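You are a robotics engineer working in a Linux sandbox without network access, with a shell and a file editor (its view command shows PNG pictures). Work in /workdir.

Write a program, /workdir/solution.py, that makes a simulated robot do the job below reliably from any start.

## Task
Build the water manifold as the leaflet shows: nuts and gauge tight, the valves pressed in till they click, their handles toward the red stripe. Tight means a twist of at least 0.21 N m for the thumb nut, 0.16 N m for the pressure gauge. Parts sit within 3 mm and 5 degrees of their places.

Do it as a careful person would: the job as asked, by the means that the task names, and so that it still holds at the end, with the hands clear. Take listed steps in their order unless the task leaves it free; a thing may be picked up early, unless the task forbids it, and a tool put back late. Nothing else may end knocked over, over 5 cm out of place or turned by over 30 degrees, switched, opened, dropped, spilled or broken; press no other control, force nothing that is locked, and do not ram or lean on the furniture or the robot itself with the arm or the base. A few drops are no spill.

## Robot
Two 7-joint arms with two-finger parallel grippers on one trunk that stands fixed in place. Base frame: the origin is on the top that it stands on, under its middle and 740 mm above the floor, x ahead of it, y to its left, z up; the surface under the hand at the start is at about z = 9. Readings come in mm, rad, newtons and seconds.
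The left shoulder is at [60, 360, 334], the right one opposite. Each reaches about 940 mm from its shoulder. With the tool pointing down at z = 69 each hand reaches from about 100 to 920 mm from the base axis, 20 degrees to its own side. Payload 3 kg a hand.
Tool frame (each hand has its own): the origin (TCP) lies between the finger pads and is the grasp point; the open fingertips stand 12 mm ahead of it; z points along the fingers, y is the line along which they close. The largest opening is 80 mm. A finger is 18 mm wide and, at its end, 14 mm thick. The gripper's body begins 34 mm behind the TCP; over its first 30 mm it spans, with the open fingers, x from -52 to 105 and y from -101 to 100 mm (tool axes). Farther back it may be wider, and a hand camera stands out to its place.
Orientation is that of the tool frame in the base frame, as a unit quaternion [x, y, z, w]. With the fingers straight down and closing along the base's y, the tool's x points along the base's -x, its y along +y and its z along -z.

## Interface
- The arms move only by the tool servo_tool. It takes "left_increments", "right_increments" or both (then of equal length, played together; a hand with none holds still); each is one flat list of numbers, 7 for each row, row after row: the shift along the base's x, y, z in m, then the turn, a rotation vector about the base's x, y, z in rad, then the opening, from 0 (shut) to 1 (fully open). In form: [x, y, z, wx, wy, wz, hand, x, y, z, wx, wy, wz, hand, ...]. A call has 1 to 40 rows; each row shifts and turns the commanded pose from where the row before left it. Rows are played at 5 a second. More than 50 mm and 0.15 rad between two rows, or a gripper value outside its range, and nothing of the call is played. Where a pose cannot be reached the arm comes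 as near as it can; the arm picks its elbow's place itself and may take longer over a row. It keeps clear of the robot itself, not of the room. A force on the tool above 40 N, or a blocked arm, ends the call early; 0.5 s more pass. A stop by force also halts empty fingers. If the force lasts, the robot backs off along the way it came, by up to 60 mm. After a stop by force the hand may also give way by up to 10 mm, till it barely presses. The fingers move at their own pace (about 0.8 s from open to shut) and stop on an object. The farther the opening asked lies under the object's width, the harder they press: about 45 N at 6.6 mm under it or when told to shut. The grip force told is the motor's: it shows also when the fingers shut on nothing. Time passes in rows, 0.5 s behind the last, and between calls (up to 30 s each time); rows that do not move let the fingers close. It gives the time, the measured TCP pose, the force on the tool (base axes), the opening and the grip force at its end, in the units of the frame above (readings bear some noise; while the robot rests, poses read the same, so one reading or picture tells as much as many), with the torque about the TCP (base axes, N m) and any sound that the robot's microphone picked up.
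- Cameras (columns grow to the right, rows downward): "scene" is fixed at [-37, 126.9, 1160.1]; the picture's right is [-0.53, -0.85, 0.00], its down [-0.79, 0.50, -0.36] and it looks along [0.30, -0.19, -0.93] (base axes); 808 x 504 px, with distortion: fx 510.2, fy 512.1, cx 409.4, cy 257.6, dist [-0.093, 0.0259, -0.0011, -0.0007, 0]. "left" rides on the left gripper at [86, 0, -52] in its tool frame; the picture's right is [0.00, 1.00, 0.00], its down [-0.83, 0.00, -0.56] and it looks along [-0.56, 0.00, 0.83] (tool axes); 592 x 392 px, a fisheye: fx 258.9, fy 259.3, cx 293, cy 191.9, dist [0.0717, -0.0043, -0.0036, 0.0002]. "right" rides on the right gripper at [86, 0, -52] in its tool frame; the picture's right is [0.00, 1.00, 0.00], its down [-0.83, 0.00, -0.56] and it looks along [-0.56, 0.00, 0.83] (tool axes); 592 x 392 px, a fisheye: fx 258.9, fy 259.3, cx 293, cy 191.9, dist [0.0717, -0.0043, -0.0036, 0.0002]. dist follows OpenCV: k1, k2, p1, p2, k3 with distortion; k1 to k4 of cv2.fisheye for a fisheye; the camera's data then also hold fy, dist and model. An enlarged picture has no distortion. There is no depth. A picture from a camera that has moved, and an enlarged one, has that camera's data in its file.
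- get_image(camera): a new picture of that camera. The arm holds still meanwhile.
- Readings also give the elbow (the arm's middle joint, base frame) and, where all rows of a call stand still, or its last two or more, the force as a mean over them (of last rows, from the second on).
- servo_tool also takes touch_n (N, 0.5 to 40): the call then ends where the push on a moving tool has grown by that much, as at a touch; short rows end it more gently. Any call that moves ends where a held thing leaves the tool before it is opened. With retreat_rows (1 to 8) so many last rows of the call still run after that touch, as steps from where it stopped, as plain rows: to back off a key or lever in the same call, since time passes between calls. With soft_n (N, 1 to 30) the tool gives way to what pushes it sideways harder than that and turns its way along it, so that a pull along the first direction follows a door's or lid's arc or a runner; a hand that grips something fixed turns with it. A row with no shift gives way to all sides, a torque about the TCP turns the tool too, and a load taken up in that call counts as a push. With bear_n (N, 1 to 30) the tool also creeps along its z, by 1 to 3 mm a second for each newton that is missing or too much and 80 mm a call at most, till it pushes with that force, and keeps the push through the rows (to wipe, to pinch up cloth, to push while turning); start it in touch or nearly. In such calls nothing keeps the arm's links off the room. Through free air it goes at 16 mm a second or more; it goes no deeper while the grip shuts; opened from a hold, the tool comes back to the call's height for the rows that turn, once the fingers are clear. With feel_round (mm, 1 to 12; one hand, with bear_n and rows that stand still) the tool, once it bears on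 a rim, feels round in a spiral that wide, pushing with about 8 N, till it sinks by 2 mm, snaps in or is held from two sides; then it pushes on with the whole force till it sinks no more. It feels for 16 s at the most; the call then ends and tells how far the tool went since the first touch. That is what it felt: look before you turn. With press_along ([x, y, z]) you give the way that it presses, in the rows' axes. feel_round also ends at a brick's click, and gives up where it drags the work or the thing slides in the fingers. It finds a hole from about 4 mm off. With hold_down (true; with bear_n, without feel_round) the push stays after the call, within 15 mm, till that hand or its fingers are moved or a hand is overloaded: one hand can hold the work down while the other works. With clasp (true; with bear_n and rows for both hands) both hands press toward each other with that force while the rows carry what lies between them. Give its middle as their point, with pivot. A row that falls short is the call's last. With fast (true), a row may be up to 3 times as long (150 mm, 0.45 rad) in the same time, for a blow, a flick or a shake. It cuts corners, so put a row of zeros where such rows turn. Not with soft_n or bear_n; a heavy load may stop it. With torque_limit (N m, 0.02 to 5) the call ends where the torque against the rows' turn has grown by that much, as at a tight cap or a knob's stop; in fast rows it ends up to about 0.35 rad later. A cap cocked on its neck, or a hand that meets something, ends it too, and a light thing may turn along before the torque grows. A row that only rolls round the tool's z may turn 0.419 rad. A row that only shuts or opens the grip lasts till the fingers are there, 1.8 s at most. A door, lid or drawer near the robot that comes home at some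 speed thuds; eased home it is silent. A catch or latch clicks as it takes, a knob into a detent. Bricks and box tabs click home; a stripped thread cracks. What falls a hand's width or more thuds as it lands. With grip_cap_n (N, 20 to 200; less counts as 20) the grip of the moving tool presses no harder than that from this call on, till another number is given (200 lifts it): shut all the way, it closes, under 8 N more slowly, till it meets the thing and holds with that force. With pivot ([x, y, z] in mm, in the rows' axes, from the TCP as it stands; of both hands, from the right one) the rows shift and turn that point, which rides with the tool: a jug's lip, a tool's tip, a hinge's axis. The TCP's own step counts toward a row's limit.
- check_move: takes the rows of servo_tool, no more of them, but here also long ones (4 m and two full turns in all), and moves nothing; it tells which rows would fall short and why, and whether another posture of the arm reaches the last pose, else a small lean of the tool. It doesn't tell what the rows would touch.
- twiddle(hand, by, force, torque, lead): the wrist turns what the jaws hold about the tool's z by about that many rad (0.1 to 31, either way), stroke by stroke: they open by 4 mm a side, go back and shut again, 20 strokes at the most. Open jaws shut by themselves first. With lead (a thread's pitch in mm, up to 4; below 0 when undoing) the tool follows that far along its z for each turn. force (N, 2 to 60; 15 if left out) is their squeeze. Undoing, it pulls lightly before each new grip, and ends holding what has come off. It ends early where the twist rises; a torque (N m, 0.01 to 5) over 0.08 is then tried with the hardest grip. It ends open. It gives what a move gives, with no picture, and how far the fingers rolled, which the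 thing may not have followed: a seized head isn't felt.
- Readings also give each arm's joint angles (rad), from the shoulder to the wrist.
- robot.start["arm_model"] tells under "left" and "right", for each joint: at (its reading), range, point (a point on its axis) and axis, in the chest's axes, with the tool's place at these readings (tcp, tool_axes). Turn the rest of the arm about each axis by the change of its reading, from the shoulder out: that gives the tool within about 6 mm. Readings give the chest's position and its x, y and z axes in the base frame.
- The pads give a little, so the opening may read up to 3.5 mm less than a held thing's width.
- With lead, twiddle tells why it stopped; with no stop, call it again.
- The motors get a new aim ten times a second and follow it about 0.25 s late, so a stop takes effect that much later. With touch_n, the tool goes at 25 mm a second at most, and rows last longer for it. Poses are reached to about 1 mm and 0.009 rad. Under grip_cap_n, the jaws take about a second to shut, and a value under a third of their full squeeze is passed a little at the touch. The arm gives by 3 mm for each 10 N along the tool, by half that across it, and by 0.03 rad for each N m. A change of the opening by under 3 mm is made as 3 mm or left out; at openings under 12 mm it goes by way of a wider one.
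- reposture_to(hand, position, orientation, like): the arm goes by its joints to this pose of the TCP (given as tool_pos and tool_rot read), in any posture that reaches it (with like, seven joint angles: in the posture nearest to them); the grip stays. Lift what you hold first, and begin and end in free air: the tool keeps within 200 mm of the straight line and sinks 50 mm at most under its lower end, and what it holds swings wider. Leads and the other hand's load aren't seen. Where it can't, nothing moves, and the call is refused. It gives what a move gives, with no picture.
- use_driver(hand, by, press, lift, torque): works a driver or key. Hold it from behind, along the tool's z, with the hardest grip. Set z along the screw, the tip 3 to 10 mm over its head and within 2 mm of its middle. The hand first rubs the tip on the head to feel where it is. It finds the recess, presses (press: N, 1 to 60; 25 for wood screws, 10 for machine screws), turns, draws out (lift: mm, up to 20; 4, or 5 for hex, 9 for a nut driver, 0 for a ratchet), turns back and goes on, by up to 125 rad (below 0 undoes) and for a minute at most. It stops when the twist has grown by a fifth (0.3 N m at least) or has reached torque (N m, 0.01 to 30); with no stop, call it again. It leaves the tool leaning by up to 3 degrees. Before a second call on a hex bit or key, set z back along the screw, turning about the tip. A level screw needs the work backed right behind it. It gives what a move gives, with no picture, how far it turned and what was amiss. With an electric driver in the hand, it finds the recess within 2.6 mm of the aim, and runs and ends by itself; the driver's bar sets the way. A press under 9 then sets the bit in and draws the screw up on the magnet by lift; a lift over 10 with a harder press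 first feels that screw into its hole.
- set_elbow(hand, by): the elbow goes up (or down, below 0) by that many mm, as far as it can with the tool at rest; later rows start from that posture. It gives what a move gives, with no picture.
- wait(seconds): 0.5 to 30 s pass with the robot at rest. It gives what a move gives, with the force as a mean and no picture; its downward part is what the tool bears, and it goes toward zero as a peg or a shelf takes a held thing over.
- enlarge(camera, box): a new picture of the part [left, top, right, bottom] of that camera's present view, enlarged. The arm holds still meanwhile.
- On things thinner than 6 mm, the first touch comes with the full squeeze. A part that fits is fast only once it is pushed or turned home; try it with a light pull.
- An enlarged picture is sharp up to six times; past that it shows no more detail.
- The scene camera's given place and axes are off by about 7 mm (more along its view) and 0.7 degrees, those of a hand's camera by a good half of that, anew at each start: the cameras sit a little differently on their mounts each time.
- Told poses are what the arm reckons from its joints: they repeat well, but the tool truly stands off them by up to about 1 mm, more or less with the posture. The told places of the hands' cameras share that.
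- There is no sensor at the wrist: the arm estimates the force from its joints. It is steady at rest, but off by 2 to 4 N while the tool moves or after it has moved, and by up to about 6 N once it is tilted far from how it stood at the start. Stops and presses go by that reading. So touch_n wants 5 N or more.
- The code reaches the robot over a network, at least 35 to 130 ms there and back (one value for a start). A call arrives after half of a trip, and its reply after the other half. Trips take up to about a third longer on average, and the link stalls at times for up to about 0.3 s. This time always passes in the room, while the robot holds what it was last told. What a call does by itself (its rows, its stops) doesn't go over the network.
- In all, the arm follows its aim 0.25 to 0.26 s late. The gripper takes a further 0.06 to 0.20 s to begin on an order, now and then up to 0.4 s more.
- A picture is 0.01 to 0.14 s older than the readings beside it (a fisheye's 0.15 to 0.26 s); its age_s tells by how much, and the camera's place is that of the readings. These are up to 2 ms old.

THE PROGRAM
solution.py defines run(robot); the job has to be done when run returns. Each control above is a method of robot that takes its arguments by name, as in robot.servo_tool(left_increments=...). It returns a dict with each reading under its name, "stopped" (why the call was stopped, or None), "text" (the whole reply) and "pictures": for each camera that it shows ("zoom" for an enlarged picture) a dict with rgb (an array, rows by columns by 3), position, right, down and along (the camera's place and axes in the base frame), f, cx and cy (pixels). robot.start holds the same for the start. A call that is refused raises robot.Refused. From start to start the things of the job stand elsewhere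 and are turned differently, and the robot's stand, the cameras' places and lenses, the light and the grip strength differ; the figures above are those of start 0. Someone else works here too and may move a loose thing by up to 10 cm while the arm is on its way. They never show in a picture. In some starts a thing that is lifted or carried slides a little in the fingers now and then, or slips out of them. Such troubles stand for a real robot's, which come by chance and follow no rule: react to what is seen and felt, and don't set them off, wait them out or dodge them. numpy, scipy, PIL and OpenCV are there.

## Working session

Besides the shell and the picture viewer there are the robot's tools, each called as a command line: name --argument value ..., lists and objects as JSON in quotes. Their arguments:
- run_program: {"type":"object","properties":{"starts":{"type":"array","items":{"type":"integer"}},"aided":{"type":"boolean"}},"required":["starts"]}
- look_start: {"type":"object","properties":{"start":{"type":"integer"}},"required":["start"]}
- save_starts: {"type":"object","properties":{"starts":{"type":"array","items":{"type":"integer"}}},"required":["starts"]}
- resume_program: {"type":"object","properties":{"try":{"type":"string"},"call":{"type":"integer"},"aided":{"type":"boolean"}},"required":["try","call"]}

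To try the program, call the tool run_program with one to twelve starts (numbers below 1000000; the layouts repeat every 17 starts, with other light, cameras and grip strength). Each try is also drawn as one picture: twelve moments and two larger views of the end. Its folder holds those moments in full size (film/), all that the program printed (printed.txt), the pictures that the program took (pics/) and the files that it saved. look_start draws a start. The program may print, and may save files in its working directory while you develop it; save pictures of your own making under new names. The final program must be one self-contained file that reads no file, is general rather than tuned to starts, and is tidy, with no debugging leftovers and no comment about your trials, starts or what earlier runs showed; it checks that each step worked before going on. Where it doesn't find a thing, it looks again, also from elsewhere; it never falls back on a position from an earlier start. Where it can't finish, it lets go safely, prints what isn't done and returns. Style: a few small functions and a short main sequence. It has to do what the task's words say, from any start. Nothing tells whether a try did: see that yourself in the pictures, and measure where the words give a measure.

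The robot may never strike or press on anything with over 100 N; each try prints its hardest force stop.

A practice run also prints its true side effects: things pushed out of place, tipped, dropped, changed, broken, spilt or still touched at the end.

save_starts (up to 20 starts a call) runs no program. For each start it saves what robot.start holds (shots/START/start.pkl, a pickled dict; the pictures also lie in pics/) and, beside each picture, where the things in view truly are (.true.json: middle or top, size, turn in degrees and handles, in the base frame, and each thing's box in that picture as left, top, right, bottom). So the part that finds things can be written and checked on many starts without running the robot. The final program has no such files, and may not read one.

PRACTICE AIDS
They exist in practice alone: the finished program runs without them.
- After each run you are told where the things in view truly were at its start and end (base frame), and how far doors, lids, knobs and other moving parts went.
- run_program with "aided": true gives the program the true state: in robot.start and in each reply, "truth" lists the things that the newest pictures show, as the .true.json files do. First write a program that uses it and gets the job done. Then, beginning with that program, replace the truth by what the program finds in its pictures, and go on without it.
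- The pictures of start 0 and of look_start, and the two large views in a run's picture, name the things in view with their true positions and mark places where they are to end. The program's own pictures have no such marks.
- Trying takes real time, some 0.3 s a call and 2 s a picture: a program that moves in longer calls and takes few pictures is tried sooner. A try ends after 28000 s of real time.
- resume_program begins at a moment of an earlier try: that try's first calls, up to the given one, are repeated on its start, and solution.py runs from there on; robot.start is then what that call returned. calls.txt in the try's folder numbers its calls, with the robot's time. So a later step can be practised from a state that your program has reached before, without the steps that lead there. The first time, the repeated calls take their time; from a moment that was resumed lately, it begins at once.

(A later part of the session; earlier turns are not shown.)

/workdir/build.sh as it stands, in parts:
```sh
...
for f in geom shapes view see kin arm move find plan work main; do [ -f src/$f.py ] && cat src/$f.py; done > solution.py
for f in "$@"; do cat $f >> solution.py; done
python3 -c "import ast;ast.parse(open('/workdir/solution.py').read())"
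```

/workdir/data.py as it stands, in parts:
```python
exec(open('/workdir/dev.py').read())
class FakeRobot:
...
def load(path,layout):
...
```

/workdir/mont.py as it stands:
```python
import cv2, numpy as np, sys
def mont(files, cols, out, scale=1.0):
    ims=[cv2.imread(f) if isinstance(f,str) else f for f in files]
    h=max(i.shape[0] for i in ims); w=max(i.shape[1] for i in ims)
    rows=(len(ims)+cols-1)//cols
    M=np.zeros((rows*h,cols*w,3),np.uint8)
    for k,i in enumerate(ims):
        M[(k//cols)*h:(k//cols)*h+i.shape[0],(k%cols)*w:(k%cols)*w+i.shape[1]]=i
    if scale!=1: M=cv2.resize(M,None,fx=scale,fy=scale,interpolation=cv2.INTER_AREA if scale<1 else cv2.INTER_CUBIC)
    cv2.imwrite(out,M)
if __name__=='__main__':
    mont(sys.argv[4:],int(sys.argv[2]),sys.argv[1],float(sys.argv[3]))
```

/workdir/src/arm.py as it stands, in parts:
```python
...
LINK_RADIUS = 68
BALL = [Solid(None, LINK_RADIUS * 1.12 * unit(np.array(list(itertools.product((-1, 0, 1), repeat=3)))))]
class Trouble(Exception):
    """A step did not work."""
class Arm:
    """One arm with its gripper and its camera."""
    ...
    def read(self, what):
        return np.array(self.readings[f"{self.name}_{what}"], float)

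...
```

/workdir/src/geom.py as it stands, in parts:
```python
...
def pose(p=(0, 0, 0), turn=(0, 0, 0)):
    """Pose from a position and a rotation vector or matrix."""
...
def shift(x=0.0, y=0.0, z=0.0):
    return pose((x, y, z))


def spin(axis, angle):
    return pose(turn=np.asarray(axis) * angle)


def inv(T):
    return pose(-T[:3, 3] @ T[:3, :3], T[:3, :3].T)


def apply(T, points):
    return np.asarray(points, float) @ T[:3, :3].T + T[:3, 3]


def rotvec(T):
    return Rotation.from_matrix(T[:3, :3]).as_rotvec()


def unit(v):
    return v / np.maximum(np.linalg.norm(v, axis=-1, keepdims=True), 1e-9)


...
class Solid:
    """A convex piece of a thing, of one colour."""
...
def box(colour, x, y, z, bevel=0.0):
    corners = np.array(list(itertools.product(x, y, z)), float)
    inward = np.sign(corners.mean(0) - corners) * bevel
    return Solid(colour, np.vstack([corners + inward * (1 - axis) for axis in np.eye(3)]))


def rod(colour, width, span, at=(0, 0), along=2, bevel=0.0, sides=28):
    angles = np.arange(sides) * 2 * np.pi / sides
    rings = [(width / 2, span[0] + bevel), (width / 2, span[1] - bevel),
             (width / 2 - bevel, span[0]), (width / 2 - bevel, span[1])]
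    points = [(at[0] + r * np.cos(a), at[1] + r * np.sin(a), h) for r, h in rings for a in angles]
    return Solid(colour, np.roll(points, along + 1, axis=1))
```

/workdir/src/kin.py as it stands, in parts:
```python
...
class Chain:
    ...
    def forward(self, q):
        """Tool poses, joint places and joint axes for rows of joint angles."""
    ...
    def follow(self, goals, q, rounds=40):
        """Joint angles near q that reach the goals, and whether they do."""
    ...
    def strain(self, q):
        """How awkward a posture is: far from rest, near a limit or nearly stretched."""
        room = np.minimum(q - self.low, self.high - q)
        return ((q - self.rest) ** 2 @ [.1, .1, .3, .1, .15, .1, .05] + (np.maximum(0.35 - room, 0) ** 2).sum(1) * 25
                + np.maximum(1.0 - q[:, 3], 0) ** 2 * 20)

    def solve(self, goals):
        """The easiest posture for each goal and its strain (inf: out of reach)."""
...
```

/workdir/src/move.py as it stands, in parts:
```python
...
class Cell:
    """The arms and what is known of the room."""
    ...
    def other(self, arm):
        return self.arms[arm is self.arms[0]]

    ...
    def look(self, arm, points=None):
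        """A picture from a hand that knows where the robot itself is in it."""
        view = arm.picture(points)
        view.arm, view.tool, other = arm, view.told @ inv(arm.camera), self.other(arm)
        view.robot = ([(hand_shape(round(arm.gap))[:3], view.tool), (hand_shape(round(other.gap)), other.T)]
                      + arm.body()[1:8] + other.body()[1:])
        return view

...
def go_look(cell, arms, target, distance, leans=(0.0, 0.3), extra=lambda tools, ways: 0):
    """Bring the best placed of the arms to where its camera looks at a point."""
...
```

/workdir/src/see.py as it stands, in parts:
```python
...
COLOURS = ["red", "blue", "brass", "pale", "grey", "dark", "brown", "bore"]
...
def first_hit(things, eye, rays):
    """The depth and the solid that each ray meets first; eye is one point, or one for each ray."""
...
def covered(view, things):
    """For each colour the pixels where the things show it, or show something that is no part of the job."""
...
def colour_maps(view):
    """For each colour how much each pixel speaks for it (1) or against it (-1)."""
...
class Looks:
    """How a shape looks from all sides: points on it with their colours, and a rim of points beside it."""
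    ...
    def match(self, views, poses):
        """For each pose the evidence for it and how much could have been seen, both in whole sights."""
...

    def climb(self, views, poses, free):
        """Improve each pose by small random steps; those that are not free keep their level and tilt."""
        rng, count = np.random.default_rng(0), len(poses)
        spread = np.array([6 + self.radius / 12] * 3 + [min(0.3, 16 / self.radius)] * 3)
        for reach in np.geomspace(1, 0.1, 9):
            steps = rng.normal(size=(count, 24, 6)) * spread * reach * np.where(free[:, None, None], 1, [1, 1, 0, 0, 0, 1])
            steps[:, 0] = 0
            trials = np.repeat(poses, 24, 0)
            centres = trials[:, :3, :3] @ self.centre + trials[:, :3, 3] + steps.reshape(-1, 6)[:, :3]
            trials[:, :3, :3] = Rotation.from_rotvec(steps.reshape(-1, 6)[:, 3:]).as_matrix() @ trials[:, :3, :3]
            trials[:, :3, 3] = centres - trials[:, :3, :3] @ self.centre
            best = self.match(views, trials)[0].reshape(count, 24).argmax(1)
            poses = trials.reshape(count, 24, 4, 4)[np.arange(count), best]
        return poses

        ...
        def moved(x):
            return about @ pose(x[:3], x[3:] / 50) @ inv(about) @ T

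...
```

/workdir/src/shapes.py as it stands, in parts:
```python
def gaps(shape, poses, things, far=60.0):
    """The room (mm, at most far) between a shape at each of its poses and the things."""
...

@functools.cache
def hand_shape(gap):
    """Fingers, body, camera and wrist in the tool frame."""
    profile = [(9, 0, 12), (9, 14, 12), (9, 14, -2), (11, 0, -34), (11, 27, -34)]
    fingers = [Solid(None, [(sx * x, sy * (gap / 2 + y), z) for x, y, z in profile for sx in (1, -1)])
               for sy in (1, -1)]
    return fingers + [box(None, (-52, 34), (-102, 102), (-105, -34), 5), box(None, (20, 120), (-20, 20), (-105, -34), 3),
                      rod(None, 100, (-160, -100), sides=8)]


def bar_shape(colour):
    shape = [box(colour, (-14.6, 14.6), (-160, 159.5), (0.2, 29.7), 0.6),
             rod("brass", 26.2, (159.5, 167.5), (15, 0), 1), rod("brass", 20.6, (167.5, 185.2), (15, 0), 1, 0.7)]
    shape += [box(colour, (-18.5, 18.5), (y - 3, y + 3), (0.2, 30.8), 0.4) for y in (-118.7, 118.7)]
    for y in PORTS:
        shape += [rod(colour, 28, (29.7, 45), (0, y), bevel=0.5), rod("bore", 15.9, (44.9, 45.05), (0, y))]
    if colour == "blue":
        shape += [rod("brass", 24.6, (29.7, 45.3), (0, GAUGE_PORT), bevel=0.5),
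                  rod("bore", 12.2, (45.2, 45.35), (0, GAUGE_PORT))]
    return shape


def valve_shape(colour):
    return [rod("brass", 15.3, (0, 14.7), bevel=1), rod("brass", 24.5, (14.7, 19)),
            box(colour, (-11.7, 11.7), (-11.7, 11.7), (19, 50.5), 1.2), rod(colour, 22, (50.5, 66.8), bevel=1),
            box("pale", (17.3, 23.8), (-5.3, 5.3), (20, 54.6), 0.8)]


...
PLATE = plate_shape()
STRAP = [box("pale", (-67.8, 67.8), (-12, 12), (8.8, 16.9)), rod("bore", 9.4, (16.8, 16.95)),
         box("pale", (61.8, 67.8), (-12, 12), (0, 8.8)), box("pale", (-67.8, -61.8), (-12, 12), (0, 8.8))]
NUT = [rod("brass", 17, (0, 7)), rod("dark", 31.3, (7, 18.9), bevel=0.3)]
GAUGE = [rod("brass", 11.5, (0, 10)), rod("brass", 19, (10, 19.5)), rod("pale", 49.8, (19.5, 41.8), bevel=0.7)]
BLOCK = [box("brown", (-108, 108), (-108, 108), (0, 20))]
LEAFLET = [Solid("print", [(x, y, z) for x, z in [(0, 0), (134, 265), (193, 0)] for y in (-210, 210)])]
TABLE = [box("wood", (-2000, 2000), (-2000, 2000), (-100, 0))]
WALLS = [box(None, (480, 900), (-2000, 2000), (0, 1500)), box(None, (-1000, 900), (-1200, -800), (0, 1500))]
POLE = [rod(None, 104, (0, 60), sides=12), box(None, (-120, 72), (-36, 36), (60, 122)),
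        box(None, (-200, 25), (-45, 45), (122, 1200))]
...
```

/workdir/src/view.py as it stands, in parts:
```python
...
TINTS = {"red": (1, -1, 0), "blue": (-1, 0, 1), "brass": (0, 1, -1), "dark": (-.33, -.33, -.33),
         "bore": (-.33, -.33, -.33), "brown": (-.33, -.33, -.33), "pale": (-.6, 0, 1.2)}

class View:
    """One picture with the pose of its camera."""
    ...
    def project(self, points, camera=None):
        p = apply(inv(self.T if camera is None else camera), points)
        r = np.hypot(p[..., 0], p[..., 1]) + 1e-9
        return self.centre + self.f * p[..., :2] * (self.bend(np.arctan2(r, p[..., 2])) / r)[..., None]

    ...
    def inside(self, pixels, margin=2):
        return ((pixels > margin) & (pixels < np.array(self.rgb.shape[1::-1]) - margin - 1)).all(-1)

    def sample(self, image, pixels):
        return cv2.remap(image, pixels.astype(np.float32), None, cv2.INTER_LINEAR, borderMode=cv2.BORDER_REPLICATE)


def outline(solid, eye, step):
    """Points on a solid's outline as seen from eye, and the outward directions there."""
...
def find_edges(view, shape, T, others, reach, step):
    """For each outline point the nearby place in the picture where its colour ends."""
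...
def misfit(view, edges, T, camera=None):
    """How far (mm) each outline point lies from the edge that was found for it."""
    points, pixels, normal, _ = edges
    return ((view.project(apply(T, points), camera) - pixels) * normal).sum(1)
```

```bash
cd /workdir && python3 - <<'E'
s=open('src/shapes.py').read()
a=s.index("@functools.cache\ndef hand_shape"); b=s.index("def bar_shape")
s=s[:a]+'''@functools.cache
def hand_shape(gap, back=0):
    """Fingers, body, camera and wrist in the tool frame, with the space they pass as they draw back that far."""
    profile = [(9, 0, 12), (9, 14, 12), (9, 14, -2), (11, 0, -34), (11, 27, -34)]
    shape = [Solid(None, [(sx * x, sy * (gap / 2 + y), z) for x, y, z in profile for sx in (1, -1)]) for sy in (1, -1)]
    shape += [box(None, (-52, 34), (-102, 102), (-105, -34), 5), box(None, (20, 120), (-20, 20), (-105, -34), 3),
              rod(None, 100, (-160, -100), sides=8)]
    return [Solid(None, np.vstack([solid.points, solid.points - back * Z])) for solid in shape]


'''+s[b:]
open('src/shapes.py','w').write(s)

s=open('src/see.py').read()
a=s.index("    def climb(")
s=s[:a]+'''    def moved(self, poses, steps):
        """The poses after shifts (mm) and turns (in 1/50 rad) about the shape's middle."""
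        result = np.array(poses)
        result[..., :3, :3] = Rotation.from_rotvec(steps[..., 3:] / 50).as_matrix() @ poses[..., :3, :3]
        result[..., :3, 3] += (poses - result)[..., :3, :3] @ self.centre + steps[..., :3]
        return result

    def climb(self, views, poses, slack):
        """Improve the match of each pose by small random steps."""
        rng, count = np.random.default_rng(0), len(poses)
        spread = np.repeat([6 + self.radius / 12, min(15, 800 / self.radius)], 3)
        for reach in np.geomspace(1, 0.1, 9):
            steps = rng.normal(size=(count * 24, 6)) * spread * reach @ slack.T
            steps[::24] = 0
            trials = self.moved(np.repeat(poses, 24, 0), steps)
            poses = trials[24 * np.arange(count) + self.match(views, trials)[0].reshape(count, 24).argmax(1)]
        return poses

    def fit(self, views, T, others, slack, reaches=(4, 2, 1.2)):
        """The pose near T whose outline fits the edges in the pictures, and the share of the outline that does."""
        def misfits(x):
            return np.concatenate([misfit(view, found, self.moved(T, slack @ x)) for view, found in zip(views, edges)])

        x = np.zeros(6)
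        for reach in reaches:
            edges = [find_edges(view, self.shape, self.moved(T, slack @ x), others + view.robot, reach, min(self.step / 3, 3))
                     for view in views]
            weights = np.concatenate([found[3] for found in edges])
            if len(weights) < 12:
                return T, 0.0
            x = robust_fit(misfits, x, weights, reach)
        return self.moved(T, slack @ x), float(np.mean(weights * (np.abs(misfits(x)) < reaches[-1] / 2)))


def robust_fit(misfits, x, weights, reach):
    """The small x that makes the weighted misfits least, heeding little those that are far off."""
    for _ in range(3):
        heed = np.sqrt(weights / (1 + (misfits(x) * 3 / reach) ** 2))
        x = least_squares(lambda x: np.concatenate([misfits(x) * heed, 0.1 * x]), x, method="lm", max_nfev=8 * len(x)).x
    return x


def slack_along(T, shares):
    """How freely (0 to 1) a pose may shift along and turn about the axes of T."""
    return np.kron(np.eye(2), T[:3, :3]) * shares


FREE, LEVEL = np.eye(6), np.diag([1, 1, .004, .002, .002, 1])
'''
open('src/see.py','w').write(s)
E
cat > src/plan.py <<'E'


# ---------------------------------------------------------------- the parts and how they can be held

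SPARE, BACK = 12, 60


def pinches(point, closing, width, cost, depths=(0, 4)):
    """Grasps across a thing from all sides: the tool's pose in the thing's frame, the width and the cost."""
    first = -Z if abs(closing[2]) < 0.5 else X
    for y, angle, depth in itertools.product((closing, -closing), np.radians(np.arange(0, 360, 22.5)), depths):
        z = apply(spin(y, angle), first)
        yield pose(point - depth * z, np.array([np.cross(y, z), y, z]).T), width, cost + depth / 10


def round_pinches(height, width, cost, depths=(0, 4)):
    for angle in np.radians(np.arange(0, 180, 30)):
        yield from pinches(Z * height, apply(spin(Z, angle), X), width, cost, depths)


class Kind(Looks):
    """A kind of part: how it looks, lies, is held and goes in."""

    def __init__(self, name, shape, step, ups, turns, grasps, lowest):
        super().__init__(shape, step)
        self.name, self.ups, self.lowest = name, ups, lowest
        self.turns = [spin(Z, 2 * np.pi * k / turns) for k in range(turns)]
        self.grasps, self.widths, self.costs = (np.array(column) for column in zip(*grasps))
        fits = self.room_for(lambda width: hand_shape(width + 2, BACK), np.eye(4), [(shape, np.eye(4))]) > 0
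        self.grasps, self.widths, self.costs = self.grasps[fits], self.widths[fits], self.costs[fits]

    def bulk(self, T):
        return [Solid(None, apply(T, solid.points)) for solid in self.shape if solid.colour != "bore"]

    def room_for(self, hand, T, things):
        """The room that a hand, given for each width, has at each grasp of a part at T."""
        room = np.zeros(len(self.grasps))
        for width in set(self.widths):
            room[self.widths == width] = gaps(hand(int(width)), T @ self.grasps[self.widths == width], things, 12)
        return room

    def beside(self, hold, width):
        """The added cost of each grasp while the other hand has this hold."""
        room = self.room_for(open_hand, np.eye(4), [(open_hand(width), hold)])
        return np.where(room > 3, (12 - room) / 4, np.inf)

    @functools.cache
    def beside_grasp(self, k):
        return self.beside(self.grasps[k], int(self.widths[k]))

    def puts_in(self, hold):
        """Whether a hold is one from above that leaves the part's underside free."""
        return hold[2, 2] < -0.95 and hold[2, 3] >= self.lowest


def open_hand(width):
    return hand_shape(min(80, width + SPARE), BACK)


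def bar_kind(colour):
    grasps = [*pinches((0, 8, 20), X, 29, 0, (0,)), *pinches((0, 8, 15), Z, 30, 1, (2,))]
    return Kind(f"{colour} bar", bar_shape(colour), 8, [Z, X, -X], 1, grasps, 17)


def valve_kind(colour):
    grasps = [*round_pinches(4.5, 15, 0.5), *round_pinches(64, 22, 1.5, (0,)), *pinches(Z * 33.4, Z, 67, 2),
              *pinches(Z * 44, Y, 23, 0), *pinches((6, 0, 44), X, 35, 1), *pinches((6, 0, 30), X, 35, 1)]
    return Kind(f"{colour} valve", valve_shape(colour), 3.5, [Y, -Y, X, Z, -Z], 1, grasps, 38)


@functools.cache
def kinds():
    strap = [grasp for x in (0, -42, 42) for grasp in pinches((x, 0, 13), Y, 24, abs(x) / 40, (2, 7))]
    strap += [grasp for x in (0, -42, 42) for grasp in pinches((x, 0, 13), Z, 8, 1, (2,))]
    gauge = [*round_pinches(31, 50, 0, (0, 4)), *round_pinches(8, 19, 1, (0, 4))]
    return {kind.name: kind for kind in [
        bar_kind("red"), bar_kind("blue"), valve_kind("red"), valve_kind("blue"),
        Kind("gauge", GAUGE, 4, [Z, -Z], 12, gauge, 28), Kind("strap", STRAP, 4.5, [Z, -Z, Y], 2, strap, 11),
        Kind("nut", NUT, 3, [Z, -Z], 12, [*round_pinches(13, 31, 0, (2.5, 8)), *round_pinches(-2, 17, 2, (0,))], 13)]}


class Part:
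    def __init__(self, kind, T=None):
        self.kind, self.T, self.placed = kind, T, False


# ---------------------------------------------------------------- choosing grasps

HOVER, HANDOVER = 45, 4


def reach_costs(cell, arm, tools, aside, without=None):
    """Postures for tool poses and for the same poses shifted aside, and the cost of reaching both."""
    if not len(tools):
        return np.zeros((0, 7)), np.zeros(0)
    q, cost = arm.chain.solve(tools)
    q_aside, reached = arm.chain.follow(aside, q, 16)
    room = np.minimum(*(cell.room(arm, each, hand_shape(40)[-1:], without=without) for each in (q, q_aside)))
    return q_aside, np.where(reached & (room > 5), (cost + arm.chain.strain(q_aside)) / 2, np.inf)


def placings(cell, arm, kind, goals, holds, widths):
    """For each hold the cost of putting the part at its best goal, which goal that is, and the posture above it."""
    tools = goals[None] @ holds[:, None]
    room = np.array([gaps(hand_shape(int(width) + 6, BACK), row, cell.things(), 10) if kind.puts_in(hold)
                     else np.zeros(len(goals)) for row, hold, width in zip(tools, holds, widths)])
    cost, q = np.full(room.shape, np.inf), np.zeros((*room.shape, 7))
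    q[room > 1], cost[room > 1] = reach_costs(cell, arm, tools[room > 1], shift(z=HOVER) @ tools[room > 1])
    best = cost.argmin(1)
    return cost.min(1) + 20 * (1 + holds[:, 2, 2]), best, q[np.arange(len(holds)), best]


def prospects(cell, kind, goals):
    """Yield for each arm what each grasp will cost in the end: with no handover or one, then with up to two."""
    costs = {arm: placings(cell, arm, kind, goals, kind.grasps, kind.widths)[0] + kind.costs for arm in cell.arms}
    for _ in range(2):
        before = dict(costs)
        for arm in cell.arms:
            taker = before[cell.other(arm)]
            for k in np.flatnonzero(np.isfinite(taker)):
                costs[arm] = np.minimum(costs[arm], kind.costs + HANDOVER + kind.beside_grasp(int(k)) + taker[k])
        yield dict(costs)


def pickings(cell, part, goals):
    """The ways to pick a part up that lead to a goal, best first: cost, arm, grasp and the posture before it."""
    kind, things = part.kind, cell.things(part)
    room = np.minimum(kind.room_for(open_hand, part.T, things), kind.room_for(hand_shape, shift(z=30) @ part.T, things) + 3)
    options = []
    for costs in prospects(cell, kind, goals):
        options = []
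        for arm in cell.arms:
            ks = np.flatnonzero((room > 1.5) & np.isfinite(costs[arm]))
            tools = part.T @ kind.grasps[ks]
            q, cost = reach_costs(cell, arm, tools, tools @ shift(z=-BACK), part)
            cost += costs[arm][ks] + np.maximum(0, 3 - room[ks]) + 3 * (1 + tools[:, 2, 2])
            options += [option for option in zip(cost, itertools.repeat(arm), ks, q) if option[0] < 60]
        options.sort(key=lambda option: option[0])
        if options and options[0][0] < 16:
            break
    return options


def meeting(cell, giver, grasp):
    """Where the giver should hold its part for the other hand to take a grasp: cost, the part's pose, both postures."""
    taker, rng = cell.other(giver), np.random.default_rng(0)
    poses = np.tile(np.eye(4), (3000, 1, 1))
    poses[:, :3, :3] = Rotation.random(3000, random_state=0).as_matrix()
    poses[:, :3, 3] = rng.uniform((280, -170, 130), (470, 170, 270), (3000, 3))
    ease = sum(((poses @ hold)[:, :3, 2] * unit(poses[:, :3, 3] - arm.chain.point[0] - 200 * Z)).sum(1)
               for arm, hold in ((giver, giver.hold), (taker, grasp)))
    poses = poses[np.argsort(-ease)[:120]]
    q_giver, cost = giver.chain.solve(poses @ giver.hold)
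    q_taker, more = reach_costs(cell, taker, poses @ grasp, poses @ grasp @ shift(z=-BACK))
    room = np.minimum(cell.room(giver, q_giver), gaps(hand_shape(80, BACK), poses @ grasp, cell.things()))
    links = np.linalg.norm(giver.chain.links(q_giver)[:, :, None] - taker.chain.links(q_taker)[:, None], axis=3).min((1, 2))
    cost = np.where((room > 25) & (links > 2 * LINK_RADIUS + 30), cost + more + poses[:, 2, 3] / 100, np.inf)
    k = cost.argmin()
    return cost[k], poses[k], q_giver[k], q_taker[k]
E
cat > src/find.py <<'E'


# ---------------------------------------------------------------- finding things


def mask_known(views, things):
    """Let the pictures speak only of what the things do not explain."""
    for view in views:
        view.maps = colour_maps(view) * ~covered(view, things + view.robot)


def rest_poses(kind, places):
    """The ways a part can lie with its middle over each of the places."""
    poses = []
    for up in kind.ups:
        tilt = pose(turn=Rotation.align_vectors([Z], [up])[0].as_matrix())
        centre, lowest = apply(tilt, kind.centre), apply(tilt, kind.corners)[:, 2].min()
        poses += [spin(Z, k * np.pi / 12) @ shift(-centre[0], -centre[1], -lowest) @ tilt for k in range(24)]
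    return (np.array([pose(place) for place in places])[:, None] @ poses).reshape(-1, 4, 4)


def best_pose(looks, views, poses, slack):
    """The best match from the given beginnings: pose, evidence, and its share of what could be seen."""
    poses = looks.climb(views, poses[np.argsort(-looks.match(views, poses)[0])[:10]], slack)
    evidence, seen = looks.match(views, poses)
    k = evidence.argmax()
    return poses[k], evidence[k], evidence[k] / max(seen[k], 0.5)


def grid(middle, reach, step):
    xs, ys = (np.arange(-r, r + 1, step) for r in reach)
    return np.stack(np.broadcast_arrays(xs[:, None], ys, 0), -1) + np.multiply(middle, (1, 1, 0))


def find_fixture(looks, views, middle, reach):
    """The pose of something large that stands about square to the robot."""
    poses = np.array([pose(place, Z * angle) for place in grid(middle, reach, 20).reshape(-1, 3)
                      for angle in np.radians(np.arange(-30, 31, 10))])
    T, _, share = best_pose(looks, views, poses, LEVEL)
    return T if share > 0.2 else None


def likely_places(colour, views, middle, reach):
    """Places about which the pictures show most of a colour."""
    points = grid(middle, reach, 4)
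    votes = np.zeros(points.shape[:2])
    for height in (14, 32, 60):
        total, weight = np.zeros((2, *points.shape[:2]))
        for view in views:
            pixels = view.project(points + Z * height)
            value = view.sample(view.maps[..., COLOURS.index(colour)].copy(), pixels) * view.inside(pixels)
            nearness = (300 / np.linalg.norm(points - view.T[:3, 3], axis=2)) ** 4
            total, weight = total + value * nearness, weight + (value != 0) * nearness
        shown = ndimage.gaussian_filter(np.maximum(total / (weight + 0.03), 0), 2)
        votes = np.maximum(votes, shown - 0.7 * ndimage.gaussian_filter(shown, 8) - height / 1000)
    peaks = (votes == ndimage.maximum_filter(votes, 7)) & (votes > 0.08)
    return points[peaks][np.argsort(-votes[peaks])]


def search(kind, views, others, middle, reach):
    """The pose of the best matching part of a kind within reach of middle, or None."""
    places = likely_places(kind.colour, views, middle, reach)[:24]
    if not len(places):
        return None
    floors = [(solids[:1], T) for solids, T in others if solids is TABLE or solids is BLOCK or solids is PLATE]
    places[:, 2] = 300 - first_hit(floors, places + 300 * Z, np.tile(-Z, (len(places), 1)))[0]
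    (T, evidence, share), slack = best_pose(kind, views, rest_poses(kind, places), LEVEL), LEVEL
    if share < 0.8:
        turns = [pose(turn=R) @ pose(-kind.centre) for R in Rotation.random(500, random_state=2).as_matrix()]
        middles = np.array([pose(apply(T, kind.centre) * [1, 1, 0] + Z * height) for height in (22, 40, 70)])
        tumbled = best_pose(kind, views, (middles[:, None] @ turns).reshape(-1, 4, 4), FREE)
        if tumbled[1] > 1.15 * evidence:
            (T, evidence, share), slack = tumbled, FREE
    near = sorted(views, key=lambda view: -kind.match([view], T[None])[0][0])[:3]
    T, quality = kind.fit(near, T, others, slack, (5, 3, 2))
    note("search", kind.name, apply(T, kind.centre), T[2, :3], "ev %.2f share %.2f q %.2f" % (evidence, share, quality), slack is FREE)
    return T if share > 0.3 else None


def find_plate(cell):
    looks = Looks(PLATE, 14)
    for arm, place in zip([*cell.arms, cell.arms[0]], [(340, 40, 0), (340, -200, 0), (340, 300, 0)]):
        view = cell.look(go_look(cell, [arm], place, 420, (0.1,)))
        mask_known([view], cell.fixtures)
        if (T := find_fixture(looks, [view], (330, 30, 0), (140, 440))) is not None:
            cell.plate = Part(Looks(PLATE, 6), looks.fit([view], T, [], LEVEL, (10, 6, 4))[0])
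            cell.fixtures += [(PLATE, cell.plate.T), (WALLS, cell.plate.T)]
            cell.unseen.pop()
            return
    raise Trouble("the mounting plate is not to be seen")


def calibrate(cell, arm):
    """Learn from pictures of the plate how the hand's camera sits on its mount, and where the plate is."""
    plate, views = cell.plate, []
    for y, distance, lean in ((0, 330, 0.0), (-70, 240, 0.45), (70, 250, 0.5), (-30, 260, 0.25)):
        def unlike_before(tools, ways):
            return sum(np.maximum(0, tools[:, :3, 0] @ view.tool[:3, 0]) + 2 * ways @ unit(view.T[:3, 3] - plate.T[:3, 3])
                       for view in views)

        with contextlib.suppress(Trouble):
            go_look(cell, [arm], apply(plate.T, (0, y, 30)), distance, (lean, lean + 0.3, lean + 0.55), unlike_before)
            views.append(cell.look(arm, apply(plate.T, list(itertools.product((-92, 92), (-150, 150), (18, 60))))))
    if len(views) < 2:
        raise Trouble(f"the {arm.name} camera cannot be brought to the plate")

    def state(x):
        return pose(x[:3] / 3, x[3:6] / 1500), plate.kind.moved(plate.T, LEVEL @ x[6:])

    def misfits(x):
        mount, T = state(x)
        return np.concatenate([misfit(view, found, T, view.told @ mount) for view, found in zip(views, edges)])

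    x = np.zeros(12)
    for reach in (12, 7, 4, 2, 1.2):
        edges = [find_edges(view, PLATE, state(x)[1], view.robot, reach, 3) for view in views]
        x = robust_fit(misfits, x, np.concatenate([found[3] for found in edges]), reach)
        for view in views:
            view.T = view.told @ state(x)[0]
    arm.mount, plate.T[:] = state(x)
    note("calib", arm.name, len(views), arm.mount[:3, 3], np.degrees(rotvec(arm.mount)), plate.T[:3, 3], np.degrees(rotvec(plate.T)), np.median(np.abs(misfits(x))))


def overview(cell, offset=(0, 0)):
    """Pictures of the whole bench."""
    views = []
    for x, y in ((-110, -450), (170, -450), (170, -150), (-110, -150), (-110, 150), (170, 150), (170, 450), (-110, 450)):
        with contextlib.suppress(Trouble):
            place = apply(cell.plate.T, (x + offset[0], y + offset[1], 0))
            views.append(cell.look(go_look(cell, cell.arms, place, 380, (0.0, 0.3, 0.55), lambda _, ways: 18 * (1 - ways[:, 2]))))
    return views


def find_parts(cell, views, middle, reach):
    """Seek the parts whose place is not known."""
    mask_known(views, cell.things())
    for part in cell.parts:
        if part.T is None:
            part.T = search(part.kind, views, cell.things(), middle, reach)
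            for view in views if part.T is not None else []:
                view.maps *= ~covered(view, [(part.kind.shape, part.T)])


def survey(cell):
    """Find the plate, what stands about it, and the parts."""
    find_plate(cell)
    for arm in cell.arms:
        calibrate(cell, arm)
    views = overview(cell)
    mask_known(views, cell.things())
    for shape, step, place, reach in ((BLOCK, 14, (60, -340, 0), (80, 80)), (LEAFLET, 24, (260, 0, 0), (100, 160))):
        looks = Looks(shape, step)
        if (T := find_fixture(looks, views, apply(cell.plate.T, place), reach)) is None:
            raise Trouble("the parts' block or the leaflet is not to be seen")
        cell.fixtures.append((shape, looks.fit(views, T, cell.things(), LEVEL, (10, 5, 3))[0]))
        note("fixture", (inv(cell.plate.T) @ cell.fixtures[-1][1])[:3, 3], np.degrees(rotvec(cell.fixtures[-1][1])))
    cell.unseen.clear()
    cell.parts = [Part(kinds()[name]) for name, count in COUNTS.items() for _ in range(count)]
    find_parts(cell, views, apply(cell.plate.T, (40, 0, 0)), (340, 720))


COUNTS = {"red bar": 1, "blue bar": 1, "red valve": 3, "blue valve": 3, "gauge": 1, "strap": 2, "nut": 2}
E
python3 - <<'E'
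s=open('/workdir/src/view.py').read()
s=s.replace('"pale": (-.6, 0, 1.2)}','"pale": (-.6, 0, 1.2), "print": (-1.2, 0, 1.6)}')
open('/workdir/src/view.py','w').write(s)
E
cat > devlog.py <<'E'


# ==== dev
import pickle,time,os
np.set_printoptions(precision=2,suppress=True,linewidth=200)
_LOG=open('log.txt','w'); _N=[0]; _T0=time.time(); _VIEWS=[]
def note(*a):
    print('  #',*a,file=_LOG,flush=True)
_call=Arm.call
def _logged(self,control,**k):
    try: r=_call(self,control,**k)
    except Trouble as e:
        print('REFUSED',self.name,e,file=_LOG,flush=True); raise
    _N[0]+=1
    if control not in('wait',):
        extra={a:b for a,b in k.items() if 'increments' not in a and a not in('position','orientation','like','hand','camera')}
        inc=k.get(self.name+'_increments')
        known=('time_s','left_','right_','chest','left ','right ','stops so far','truth')
        txt=' | '.join(l[:230] for l in r['text'].split('\n') if l and not l.startswith(known)) if control not in('get_image','enlarge') else len(_VIEWS)
        print(_N[0],'%.0fs/%.0f'%(r['time_s'],time.time()-_T0),self.name[0].upper(),control[:6],extra or '',('d=%s'%(np.array(inc[:3])*len(inc)/7*1000)) if inc else '',self.T[:3,3],'F',self.read('contact_force'),'gap',self.gap,txt,file=_LOG,flush=True)
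    return r
Arm.call=_logged
_look=Cell.look
def _look2(self,arm,points=None):
    v=_look(self,arm,points); pic=list(arm.readings['pictures'].values())[0]
    _VIEWS.append(1)
    pickle.dump(dict(pic=pic,h=arm.name,mount=arm.mount,tool=v.tool,gap=arm.gap,q=[a.q for a in self.arms],gaps=[a.gap for a in self.arms],hold=arm.hold if arm.load else None,load=arm.load and arm.load.kind.name,
       plate=self.plate and self.plate.T,parts=[(p.kind.name,p.T,p.placed) for p in self.parts]),open('v%03d.pkl'%(len(_VIEWS)-1),'wb'))
    return v
Cell.look=_look2
def save(cell,name):
    ix=lambda p:None if p is None else cell.parts.index(p)
    S=dict(n=_N[0],plate=cell.plate.T,fix=[T for _,T in cell.fixtures[4:]],parts=[(p.kind.name,p.T,p.placed) for p in cell.parts],arms=[(a.mount,a.opening,ix(a.load),a.hold,a.camera) for a in cell.arms],start={k:v for k,v in cell.start.items()})
    pickle.dump(S,open(name+'.pkl','wb')); print('SAVED',name,'call',_N[0],file=_LOG,flush=True)
def restore(robot,path):
    S=pickle.load(open(path,'rb')); now=robot.start; _N[0]=S['n']
    class R:
        start=S['start']
        def __getattr__(s,k): return getattr(robot,k)
    cell=Cell(R()); cell.start=S['start']; cell.arms[0].readings.update(now)
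    cell.plate=Part(Looks(PLATE,6),S['plate']); cell.unseen.clear()
    cell.fixtures+=[(PLATE,cell.plate.T),(WALLS,cell.plate.T),(BLOCK,S['fix'][0]),(LEAFLET,S['fix'][1])]
    for n,T,pl in S['parts']:
        cell.parts.append(Part(kinds()[n],T)); cell.parts[-1].placed=pl
    for a,(m,o,l,h,c) in zip(cell.arms,S['arms']): a.mount,a.opening,a.load,a.hold=m,o,None if l is None else cell.parts[l],h
    return cell
E
cat > t1.py <<'E'
def run(robot):
    cell=Cell(robot); cell.start=robot.start
    survey(cell); save(cell,'s0')
E
sed -i 's#^for f in "$@"; do#for f in $([ $\# -gt 0 ] \&\& echo devlog.py) "$@"; do#' build.sh && cat build.sh && echo 'def note(*a): print("  #",*a)' >> dev.py && ./build.sh t1.py && cat > /tmp/a.py <<'E'
exec(open('/workdir/dev.py').read())
import time; t=time.time()
for n,k in kinds().items(): print(n,len(k.grasps),sum(k.puts_in(g) for g in k.grasps),k.colour,dict(zip(*np.unique(k.widths,return_counts=True))))
print(time.time()-t)
E
python3 /tmp/a.py
```

```text
#!/bin/bash
# usage: build.sh [extra dev files]
cd /workdir
for f in geom shapes view see kin arm move find plan work main; do [ -f src/$f.py ] && cat src/$f.py; done > solution.py
for f in $([ $# -gt 0 ] && echo devlog.py) "$@"; do cat $f >> solution.py; done
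python3 -c "import ast;ast.parse(open('/workdir/solution.py').read())"
red bar 12 2 red {np.int64(29): np.int64(4), np.int64(30): np.int64(8)}
blue bar 12 2 blue {np.int64(29): np.int64(4), np.int64(30): np.int64(8)}
red valve 322 14 red {np.int64(15): np.int64(60), np.int64(22): np.int64(44), np.int64(23): np.int64(48), np.int64(35): np.int64(106), np.int64(67): np.int64(64)}
blue valve 322 14 blue {np.int64(15): np.int64(60), np.int64(22): np.int64(44), np.int64(23): np.int64(48), np.int64(35): np.int64(106), np.int64(67): np.int64(64)}
gauge 492 24 pale {np.int64(19): np.int64(108), np.int64(50): np.int64(384)}
strap 130 12 pale {np.int64(8): np.int64(28), np.int64(24): np.int64(102)}
nut 384 24 dark {np.int64(31): np.int64(384)}
0.4825172424316406
```

run_program --starts '[0]'

```text
start 0: the program crashed; ended at 3 s after 3 calls; force stops 0; side effects: none; picture: runs/012_start0/film.png
truly, at the start (base frame, mm): hot water manifold middle [370.0, 257.0, 23.0], turned -6.0 degrees; cold water manifold middle [205.0, 161.0, 23.0], turned -7.0 degrees; clamp strap middle [382.0, 422.0, 9.0], turned -145.0 degrees; clamp strap middle [527.0, 97.0, 9.0], turned 37.0 degrees; hot outlet valve middle [202.0, -362.0, 12.0], turned 67.0 degrees; hot outlet valve middle [191.0, -231.0, 12.0], turned -109.0 degrees; hot outlet valve middle [576.0, -316.0, 12.0], turned 119.0 degrees; cold outlet valve middle [210.0, -490.0, 12.0], turned -107.0 degrees; cold outlet valve middle [522.0, -194.0, 12.0], turned -159.0 degrees; cold outlet valve middle [578.0, -493.0, 12.0], turned -16.0 degrees; thumb nut middle [476.0, -390.0, 30.0], turned -97.0 degrees; thumb nut middle [382.0, -434.0, 30.0], turned -70.0 degrees; pressure gauge middle [542.0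, -69.0, 21.0], turned -37.0 degrees; manifold leaflet middle [702.0, -41.0, 133.0], turned -89.0 degrees
truly, at the end (base frame, mm): hot water manifold middle [370.0, 257.0, 23.0], turned -6.0 degrees; cold water manifold middle [205.0, 161.0, 23.0], turned -7.0 degrees; clamp strap middle [382.0, 422.0, 9.0], turned -145.0 degrees; clamp strap middle [527.0, 97.0, 9.0], turned 37.0 degrees; hot outlet valve middle [202.0, -362.0, 12.0], turned 67.0 degrees; hot outlet valve middle [191.0, -231.0, 12.0], turned -109.0 degrees; hot outlet valve middle [576.0, -316.0, 12.0], turned 119.0 degrees; cold outlet valve middle [210.0, -490.0, 12.0], turned -107.0 degrees; cold outlet valve middle [522.0, -194.0, 12.0], turned -159.0 degrees; cold outlet valve middle [578.0, -493.0, 12.0], turned -16.0 degrees; thumb nut middle [476.0, -390.0, 30.0], turned -97.0 degrees; thumb nut middle [382.0, -434.0, 30.0], turned -70.0 degrees; pressure gauge middle [542.0, -69.0, 21.0], turned -37.0 degrees; manifold leaflet middle [702.0, -41.0, 133.0], turned -89.0 degrees
Traceback (most recent call last):
  File "solution.py", line 1101, in run
    survey(cell); save(cell,'s0')
    ~~~~~~^^^^^^
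  File "solution.py", line 877, in survey
    find_plate(cell)
    ~~~~~~~~~~^^^^^^
  File "solution.py", line 814, in find_plate
    view = cell.look(go_look(cell, [arm], place, 420, (0.1,)))
  File "solution.py", line 1077, in _look2
    v=_look(self,arm,points); pic=list(arm.readings['pictures'].values())[0]
  File "solution.py", line 618, in look
    view = arm.picture(points)
  File "solution.py", line 581, in picture
    return View(self.call("get_image", camera=self.name)["pictures"][self.name], self.mount)
                ~~~~~~~~~^^^^^^^^^^^^^^^^^^^^^^^^^^^^^^^
  File "solution.py", line 1072, in _logged
    print(_N[0],'%.0fs/%.0f'%(r['time_s'],time.time()-_T0),self.name[0].upper(),control[:6],extra or '',('d=%s'%(np.array(inc[:3])*len(inc)/7*1000)) if inc else '',self.T[:3,3],'F',self.read('contact_force'),'gap',self.gap,txt,file=_LOG,flush=True)
                              ~^^^^^^^^^^
KeyError: 'time_s'
```

```bash
cd /workdir && d=$(ls -d runs/*_start0 | tail -1); echo $d; cat $d/printed.txt; grep -v ' repost \| get_im \| enlarg ' $d/log.txt; tail -3 $d/log.txt
```

```text
runs/012_start0
Traceback (most recent call last):
  File "solution.py", line 1101, in run
    survey(cell); save(cell,'s0')
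    ~~~~~~^^^^^^
  File "solution.py", line 877, in survey
    find_plate(cell)
    ~~~~~~~~~~^^^^^^
  File "solution.py", line 814, in find_plate
    view = cell.look(go_look(cell, [arm], place, 420, (0.1,)))
  File "solution.py", line 1077, in _look2
    v=_look(self,arm,points); pic=list(arm.readings['pictures'].values())[0]
  File "solution.py", line 618, in look
    view = arm.picture(points)
  File "solution.py", line 581, in picture
    return View(self.call("get_image", camera=self.name)["pictures"][self.name], self.mount)
                ~~~~~~~~~^^^^^^^^^^^^^^^^^^^^^^^^^^^^^^^
  File "solution.py", line 1072, in _logged
    print(_N[0],'%.0fs/%.0f'%(r['time_s'],time.time()-_T0),self.name[0].upper(),control[:6],extra or '',('d=%s'%(np.array(inc[:3])*len(inc)/7*1000)) if inc else '',self.T[:3,3],'F',self.read('contact_force'),'gap',self.gap,txt,file=_LOG,flush=True)
                              ~^^^^^^^^^^
KeyError: 'time_s'
1 2s/1 L repost   [355.6  30.5 340.2] F [-0.4  1.1  1.3] gap 80.0 
```

```bash
cd /workdir && sed -i "s/(r\['time_s'\],time/(self.readings['time_s'],time/" devlog.py && ./build.sh t1.py && cat > lg.sh <<'E'
#!/bin/bash
# lg.sh start [pattern to drop]
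d=$(ls -d /workdir/runs/*_start$1 | tail -1); echo $d; tail -12 $d/printed.txt | cut -c1-200; grep -v "${2:- repost  .*gap [0-9.]* $\| get_im \| enlarg }" $d/log.txt | cut -c1-${W:-330}
E
chmod +x lg.sh
```

```text
(no output)
```

run_program --starts '[0]'

```text
start 0: the program ran to its end; ended at 82 s after 59 calls; force stops 0; side effects: none; picture: runs/013_start0/film.png
truly, at the start (base frame, mm): hot water manifold middle [370.0, 257.0, 23.0], turned -6.0 degrees; cold water manifold middle [205.0, 161.0, 23.0], turned -7.0 degrees; clamp strap middle [382.0, 422.0, 9.0], turned -145.0 degrees; clamp strap middle [527.0, 97.0, 9.0], turned 37.0 degrees; hot outlet valve middle [202.0, -362.0, 12.0], turned 67.0 degrees; hot outlet valve middle [191.0, -231.0, 12.0], turned -109.0 degrees; hot outlet valve middle [576.0, -316.0, 12.0], turned 119.0 degrees; cold outlet valve middle [210.0, -490.0, 12.0], turned -107.0 degrees; cold outlet valve middle [522.0, -194.0, 12.0], turned -159.0 degrees; cold outlet valve middle [578.0, -493.0, 12.0], turned -16.0 degrees; thumb nut middle [476.0, -390.0, 30.0], turned -97.0 degrees; thumb nut middle [382.0, -434.0, 30.0], turned -70.0 degrees; pressure gauge middle [542.0, -69.0, 21.0], turned -37.0 degrees; manifold leaflet middle [702.0, -41.0, 133.0], turned -89.0 degrees
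truly, at the end (base frame, mm): hot water manifold middle [370.0, 257.0, 23.0], turned -6.0 degrees; cold water manifold middle [205.0, 161.0, 23.0], turned -7.0 degrees; clamp strap middle [382.0, 422.0, 9.0], turned -145.0 degrees; clamp strap middle [527.0, 97.0, 9.0], turned 37.0 degrees; hot outlet valve middle [202.0, -362.0, 12.0], turned 67.0 degrees; hot outlet valve middle [191.0, -231.0, 12.0], turned -109.0 degrees; hot outlet valve middle [576.0, -316.0, 12.0], turned 119.0 degrees; cold outlet valve middle [210.0, -490.0, 12.0], turned -107.0 degrees; cold outlet valve middle [522.0, -194.0, 12.0], turned -159.0 degrees; cold outlet valve middle [578.0, -493.0, 12.0], turned -16.0 degrees; thumb nut middle [476.0, -390.0, 30.0], turned -97.0 degrees; thumb nut middle [382.0, -434.0, 30.0], turned -70.0 degrees; pressure gauge middle [542.0, -69.0, 21.0], turned -37.0 degrees; manifold leaflet middle [702.0, -41.0, 133.0], turned -89.0 degrees
```

```bash
cd /workdir && ./lg.sh 0
```

```text
/workdir/runs/013_start0
  # calib left 4 [ 0.85 -2.18  2.1 ] [0.28 0.09 0.31] [340.28 -89.87  -0.01] [-0.03 -0.    0.03] 2.8127908588102075
  # calib right 4 [0.09 1.43 4.46] [-0.15 -0.08 -0.11] [339.98 -89.5   -0.03] [-0.01 -0.01  0.12] 0.34812571962566363
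  # fixture [  61.44 -336.29   -0.14] [ 0.01 -0.   -0.11]
  # fixture [272.41  65.97   0.19] [-0.    0.   -7.64]
  # search red bar [369.25 257.39  22.63] [-0.  0.  1.] ev 3.63 share 0.85 q 0.61 False
  # search blue bar [203.96 161.03  22.55] [-0. -0.  1.] ev 3.44 share 0.68 q 0.49 False
  # search red valve [ 201.14 -361.12   12.35] [-0.  1.  0.] ev 4.48 share 0.78 q 0.45 False
  # search red valve [ 576.23 -315.69   12.32] [ 0.  1. -0.] ev 3.48 share 0.79 q 0.52 False
  # search red valve [ 190.5  -231.04   12.18] [ 0.  1. -0.] ev 3.94 share 0.71 q 0.52 False
  # search blue valve [ 522.17 -194.12   12.2 ] [0. 1. 0.] ev 3.98 share 0.69 q 0.62 False
  # search blue valve [ 577.52 -492.65   12.22] [-0.  1.  0.] ev 3.28 share 0.71 q 0.53 False
  # search blue valve [ 209.57 -490.23   12.17] [-0.  1. -0.] ev 3.53 share 0.67 q 0.57 False
  # search gauge [541.17 -68.77  20.95] [0. 0. 1.] ev 1.52 share 0.63 q 0.48 False
  # search strap [527.6   97.43  19.3 ] [-0.    0.3  -0.96] ev 1.91 share 0.75 q 0.79 True
  # search strap [380.82 422.4    8.45] [-0. -0.  1.] ev 1.46 share 0.66 q 0.57 False
  # search nut [ 382.14 -434.42   29.38] [-0. -0.  1.] ev 2.28 share 0.70 q 0.60 False
  # search nut [ 475.77 -390.68   29.35] [-0. -0.  1.] ev 2.23 share 0.73 q 0.79 False
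SAVED s0 call 59
```

```bash
cd /workdir && cat >> dev.py <<'E'
def lastrun(s): return sorted(glob.glob(f'/workdir/runs/*_start{s}'))[-1]
_CELLS={}
class FakeRobot:
    class Refused(Exception):pass
    def __init__(s,st): s.start=st
def lv(run,k):
    """view k of a run, with .robot, .d (logged state), .things"""
    d=pickle.load(open(f'{run}/v{k:03d}.pkl','rb')); s=int(run.split('start')[-1])%17
    if s not in _CELLS: _CELLS[s]=Cell(FakeRobot(pickle.load(open(f'/workdir/shots/{s}/start.pkl','rb'))))
    cell=_CELLS[s]; v=View(d['pic'],d['mount']); v.tool=d['tool']; v.d=d
    v.robot=[(hand_shape(round(d['gap']))[:3],d['tool'])]
    for a,q,g in zip(cell.arms,d['q'],d['gaps']):
        v.robot+=[(BALL,pose(p)) for p in a.chain.links(q[None])[0][:(7 if a.name==d['h'] else 9)]]
        if a.name!=d['h']: v.robot.append((hand_shape(round(g)),a.chain.forward(q[None])[0][0]))
    v.fixed=[(TABLE,np.eye(4)),(POLE,np.eye(4))]+[a.foot for a in cell.arms]+([(PLATE,d['plate']),(WALLS,d['plate'])] if d['plate'] is not None else [])
    v.parts=[(kinds()[n].shape,T) for n,T,p in d['parts'] if T is not None]
    return v
def wire(v,things,im=None,col=(0,255,0),step=2):
    if im is None: im=v.rgb[...,::-1].copy()
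    for solids,T in things:
        for s in solids:
            p,_=outline(s,apply(inv(T),v.T[:3,3]),step)
            for u in v.project(apply(T,p)):
                if abs(u).max()<2000: cv2.circle(im,(int(u[0]+.5),int(u[1]+.5)),0,col,-1)
    return im
def edgepic(v,shape,T,others=(),reach=1.5,step=2,im=None):
    if im is None: im=v.rgb[...,::-1].copy()
    e=find_edges(v,shape,T,list(others)+v.robot,reach,step)
    for p,w,m in zip(v.project(apply(T,e[0])),e[3],misfit(v,e,T)):
        cv2.circle(im,(int(p[0]*16),int(p[1]*16)),10,(0,255,0) if w>.5 and abs(m)<reach/2 else (255,0,255),-1,cv2.LINE_AA,4)
    return im
E
cat > /tmp/a.py <<'E'
exec(open('/workdir/dev.py').read())
r=lastrun(0); S=pickle.load(open(r+'/s0.pkl','rb')); ims=[]
for k in (1,2,3,4):
    v=lv(r,k); v.T=v.told@S['arms'][0][0]; ims.append(edgepic(v,PLATE,S['plate']))
    e=find_edges(v,PLATE,S['plate'],v.robot,1.2,3); m=misfit(v,e,S['plate']); print(len(m),np.median(abs(m)),np.median(abs(m[e[3]>.5])))
for k in (11,14):
    v=lv(r,k); ims.append(wire(v,[(LEAFLET,S['fix'][1])]+[(STRAP,T) for n,T,p in S['parts'] if n=='strap']))
mont(ims,3,'/tmp/m.png',.9)
E
python3 /tmp/a.py
```

```text
472 0.3626834528037599 0.3383777797423303
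491 0.36642565929080123 0.3302799117646901
386 0.2839842526676622 0.2671508416492331
501 0.362704506418228 0.36006604344498433
```

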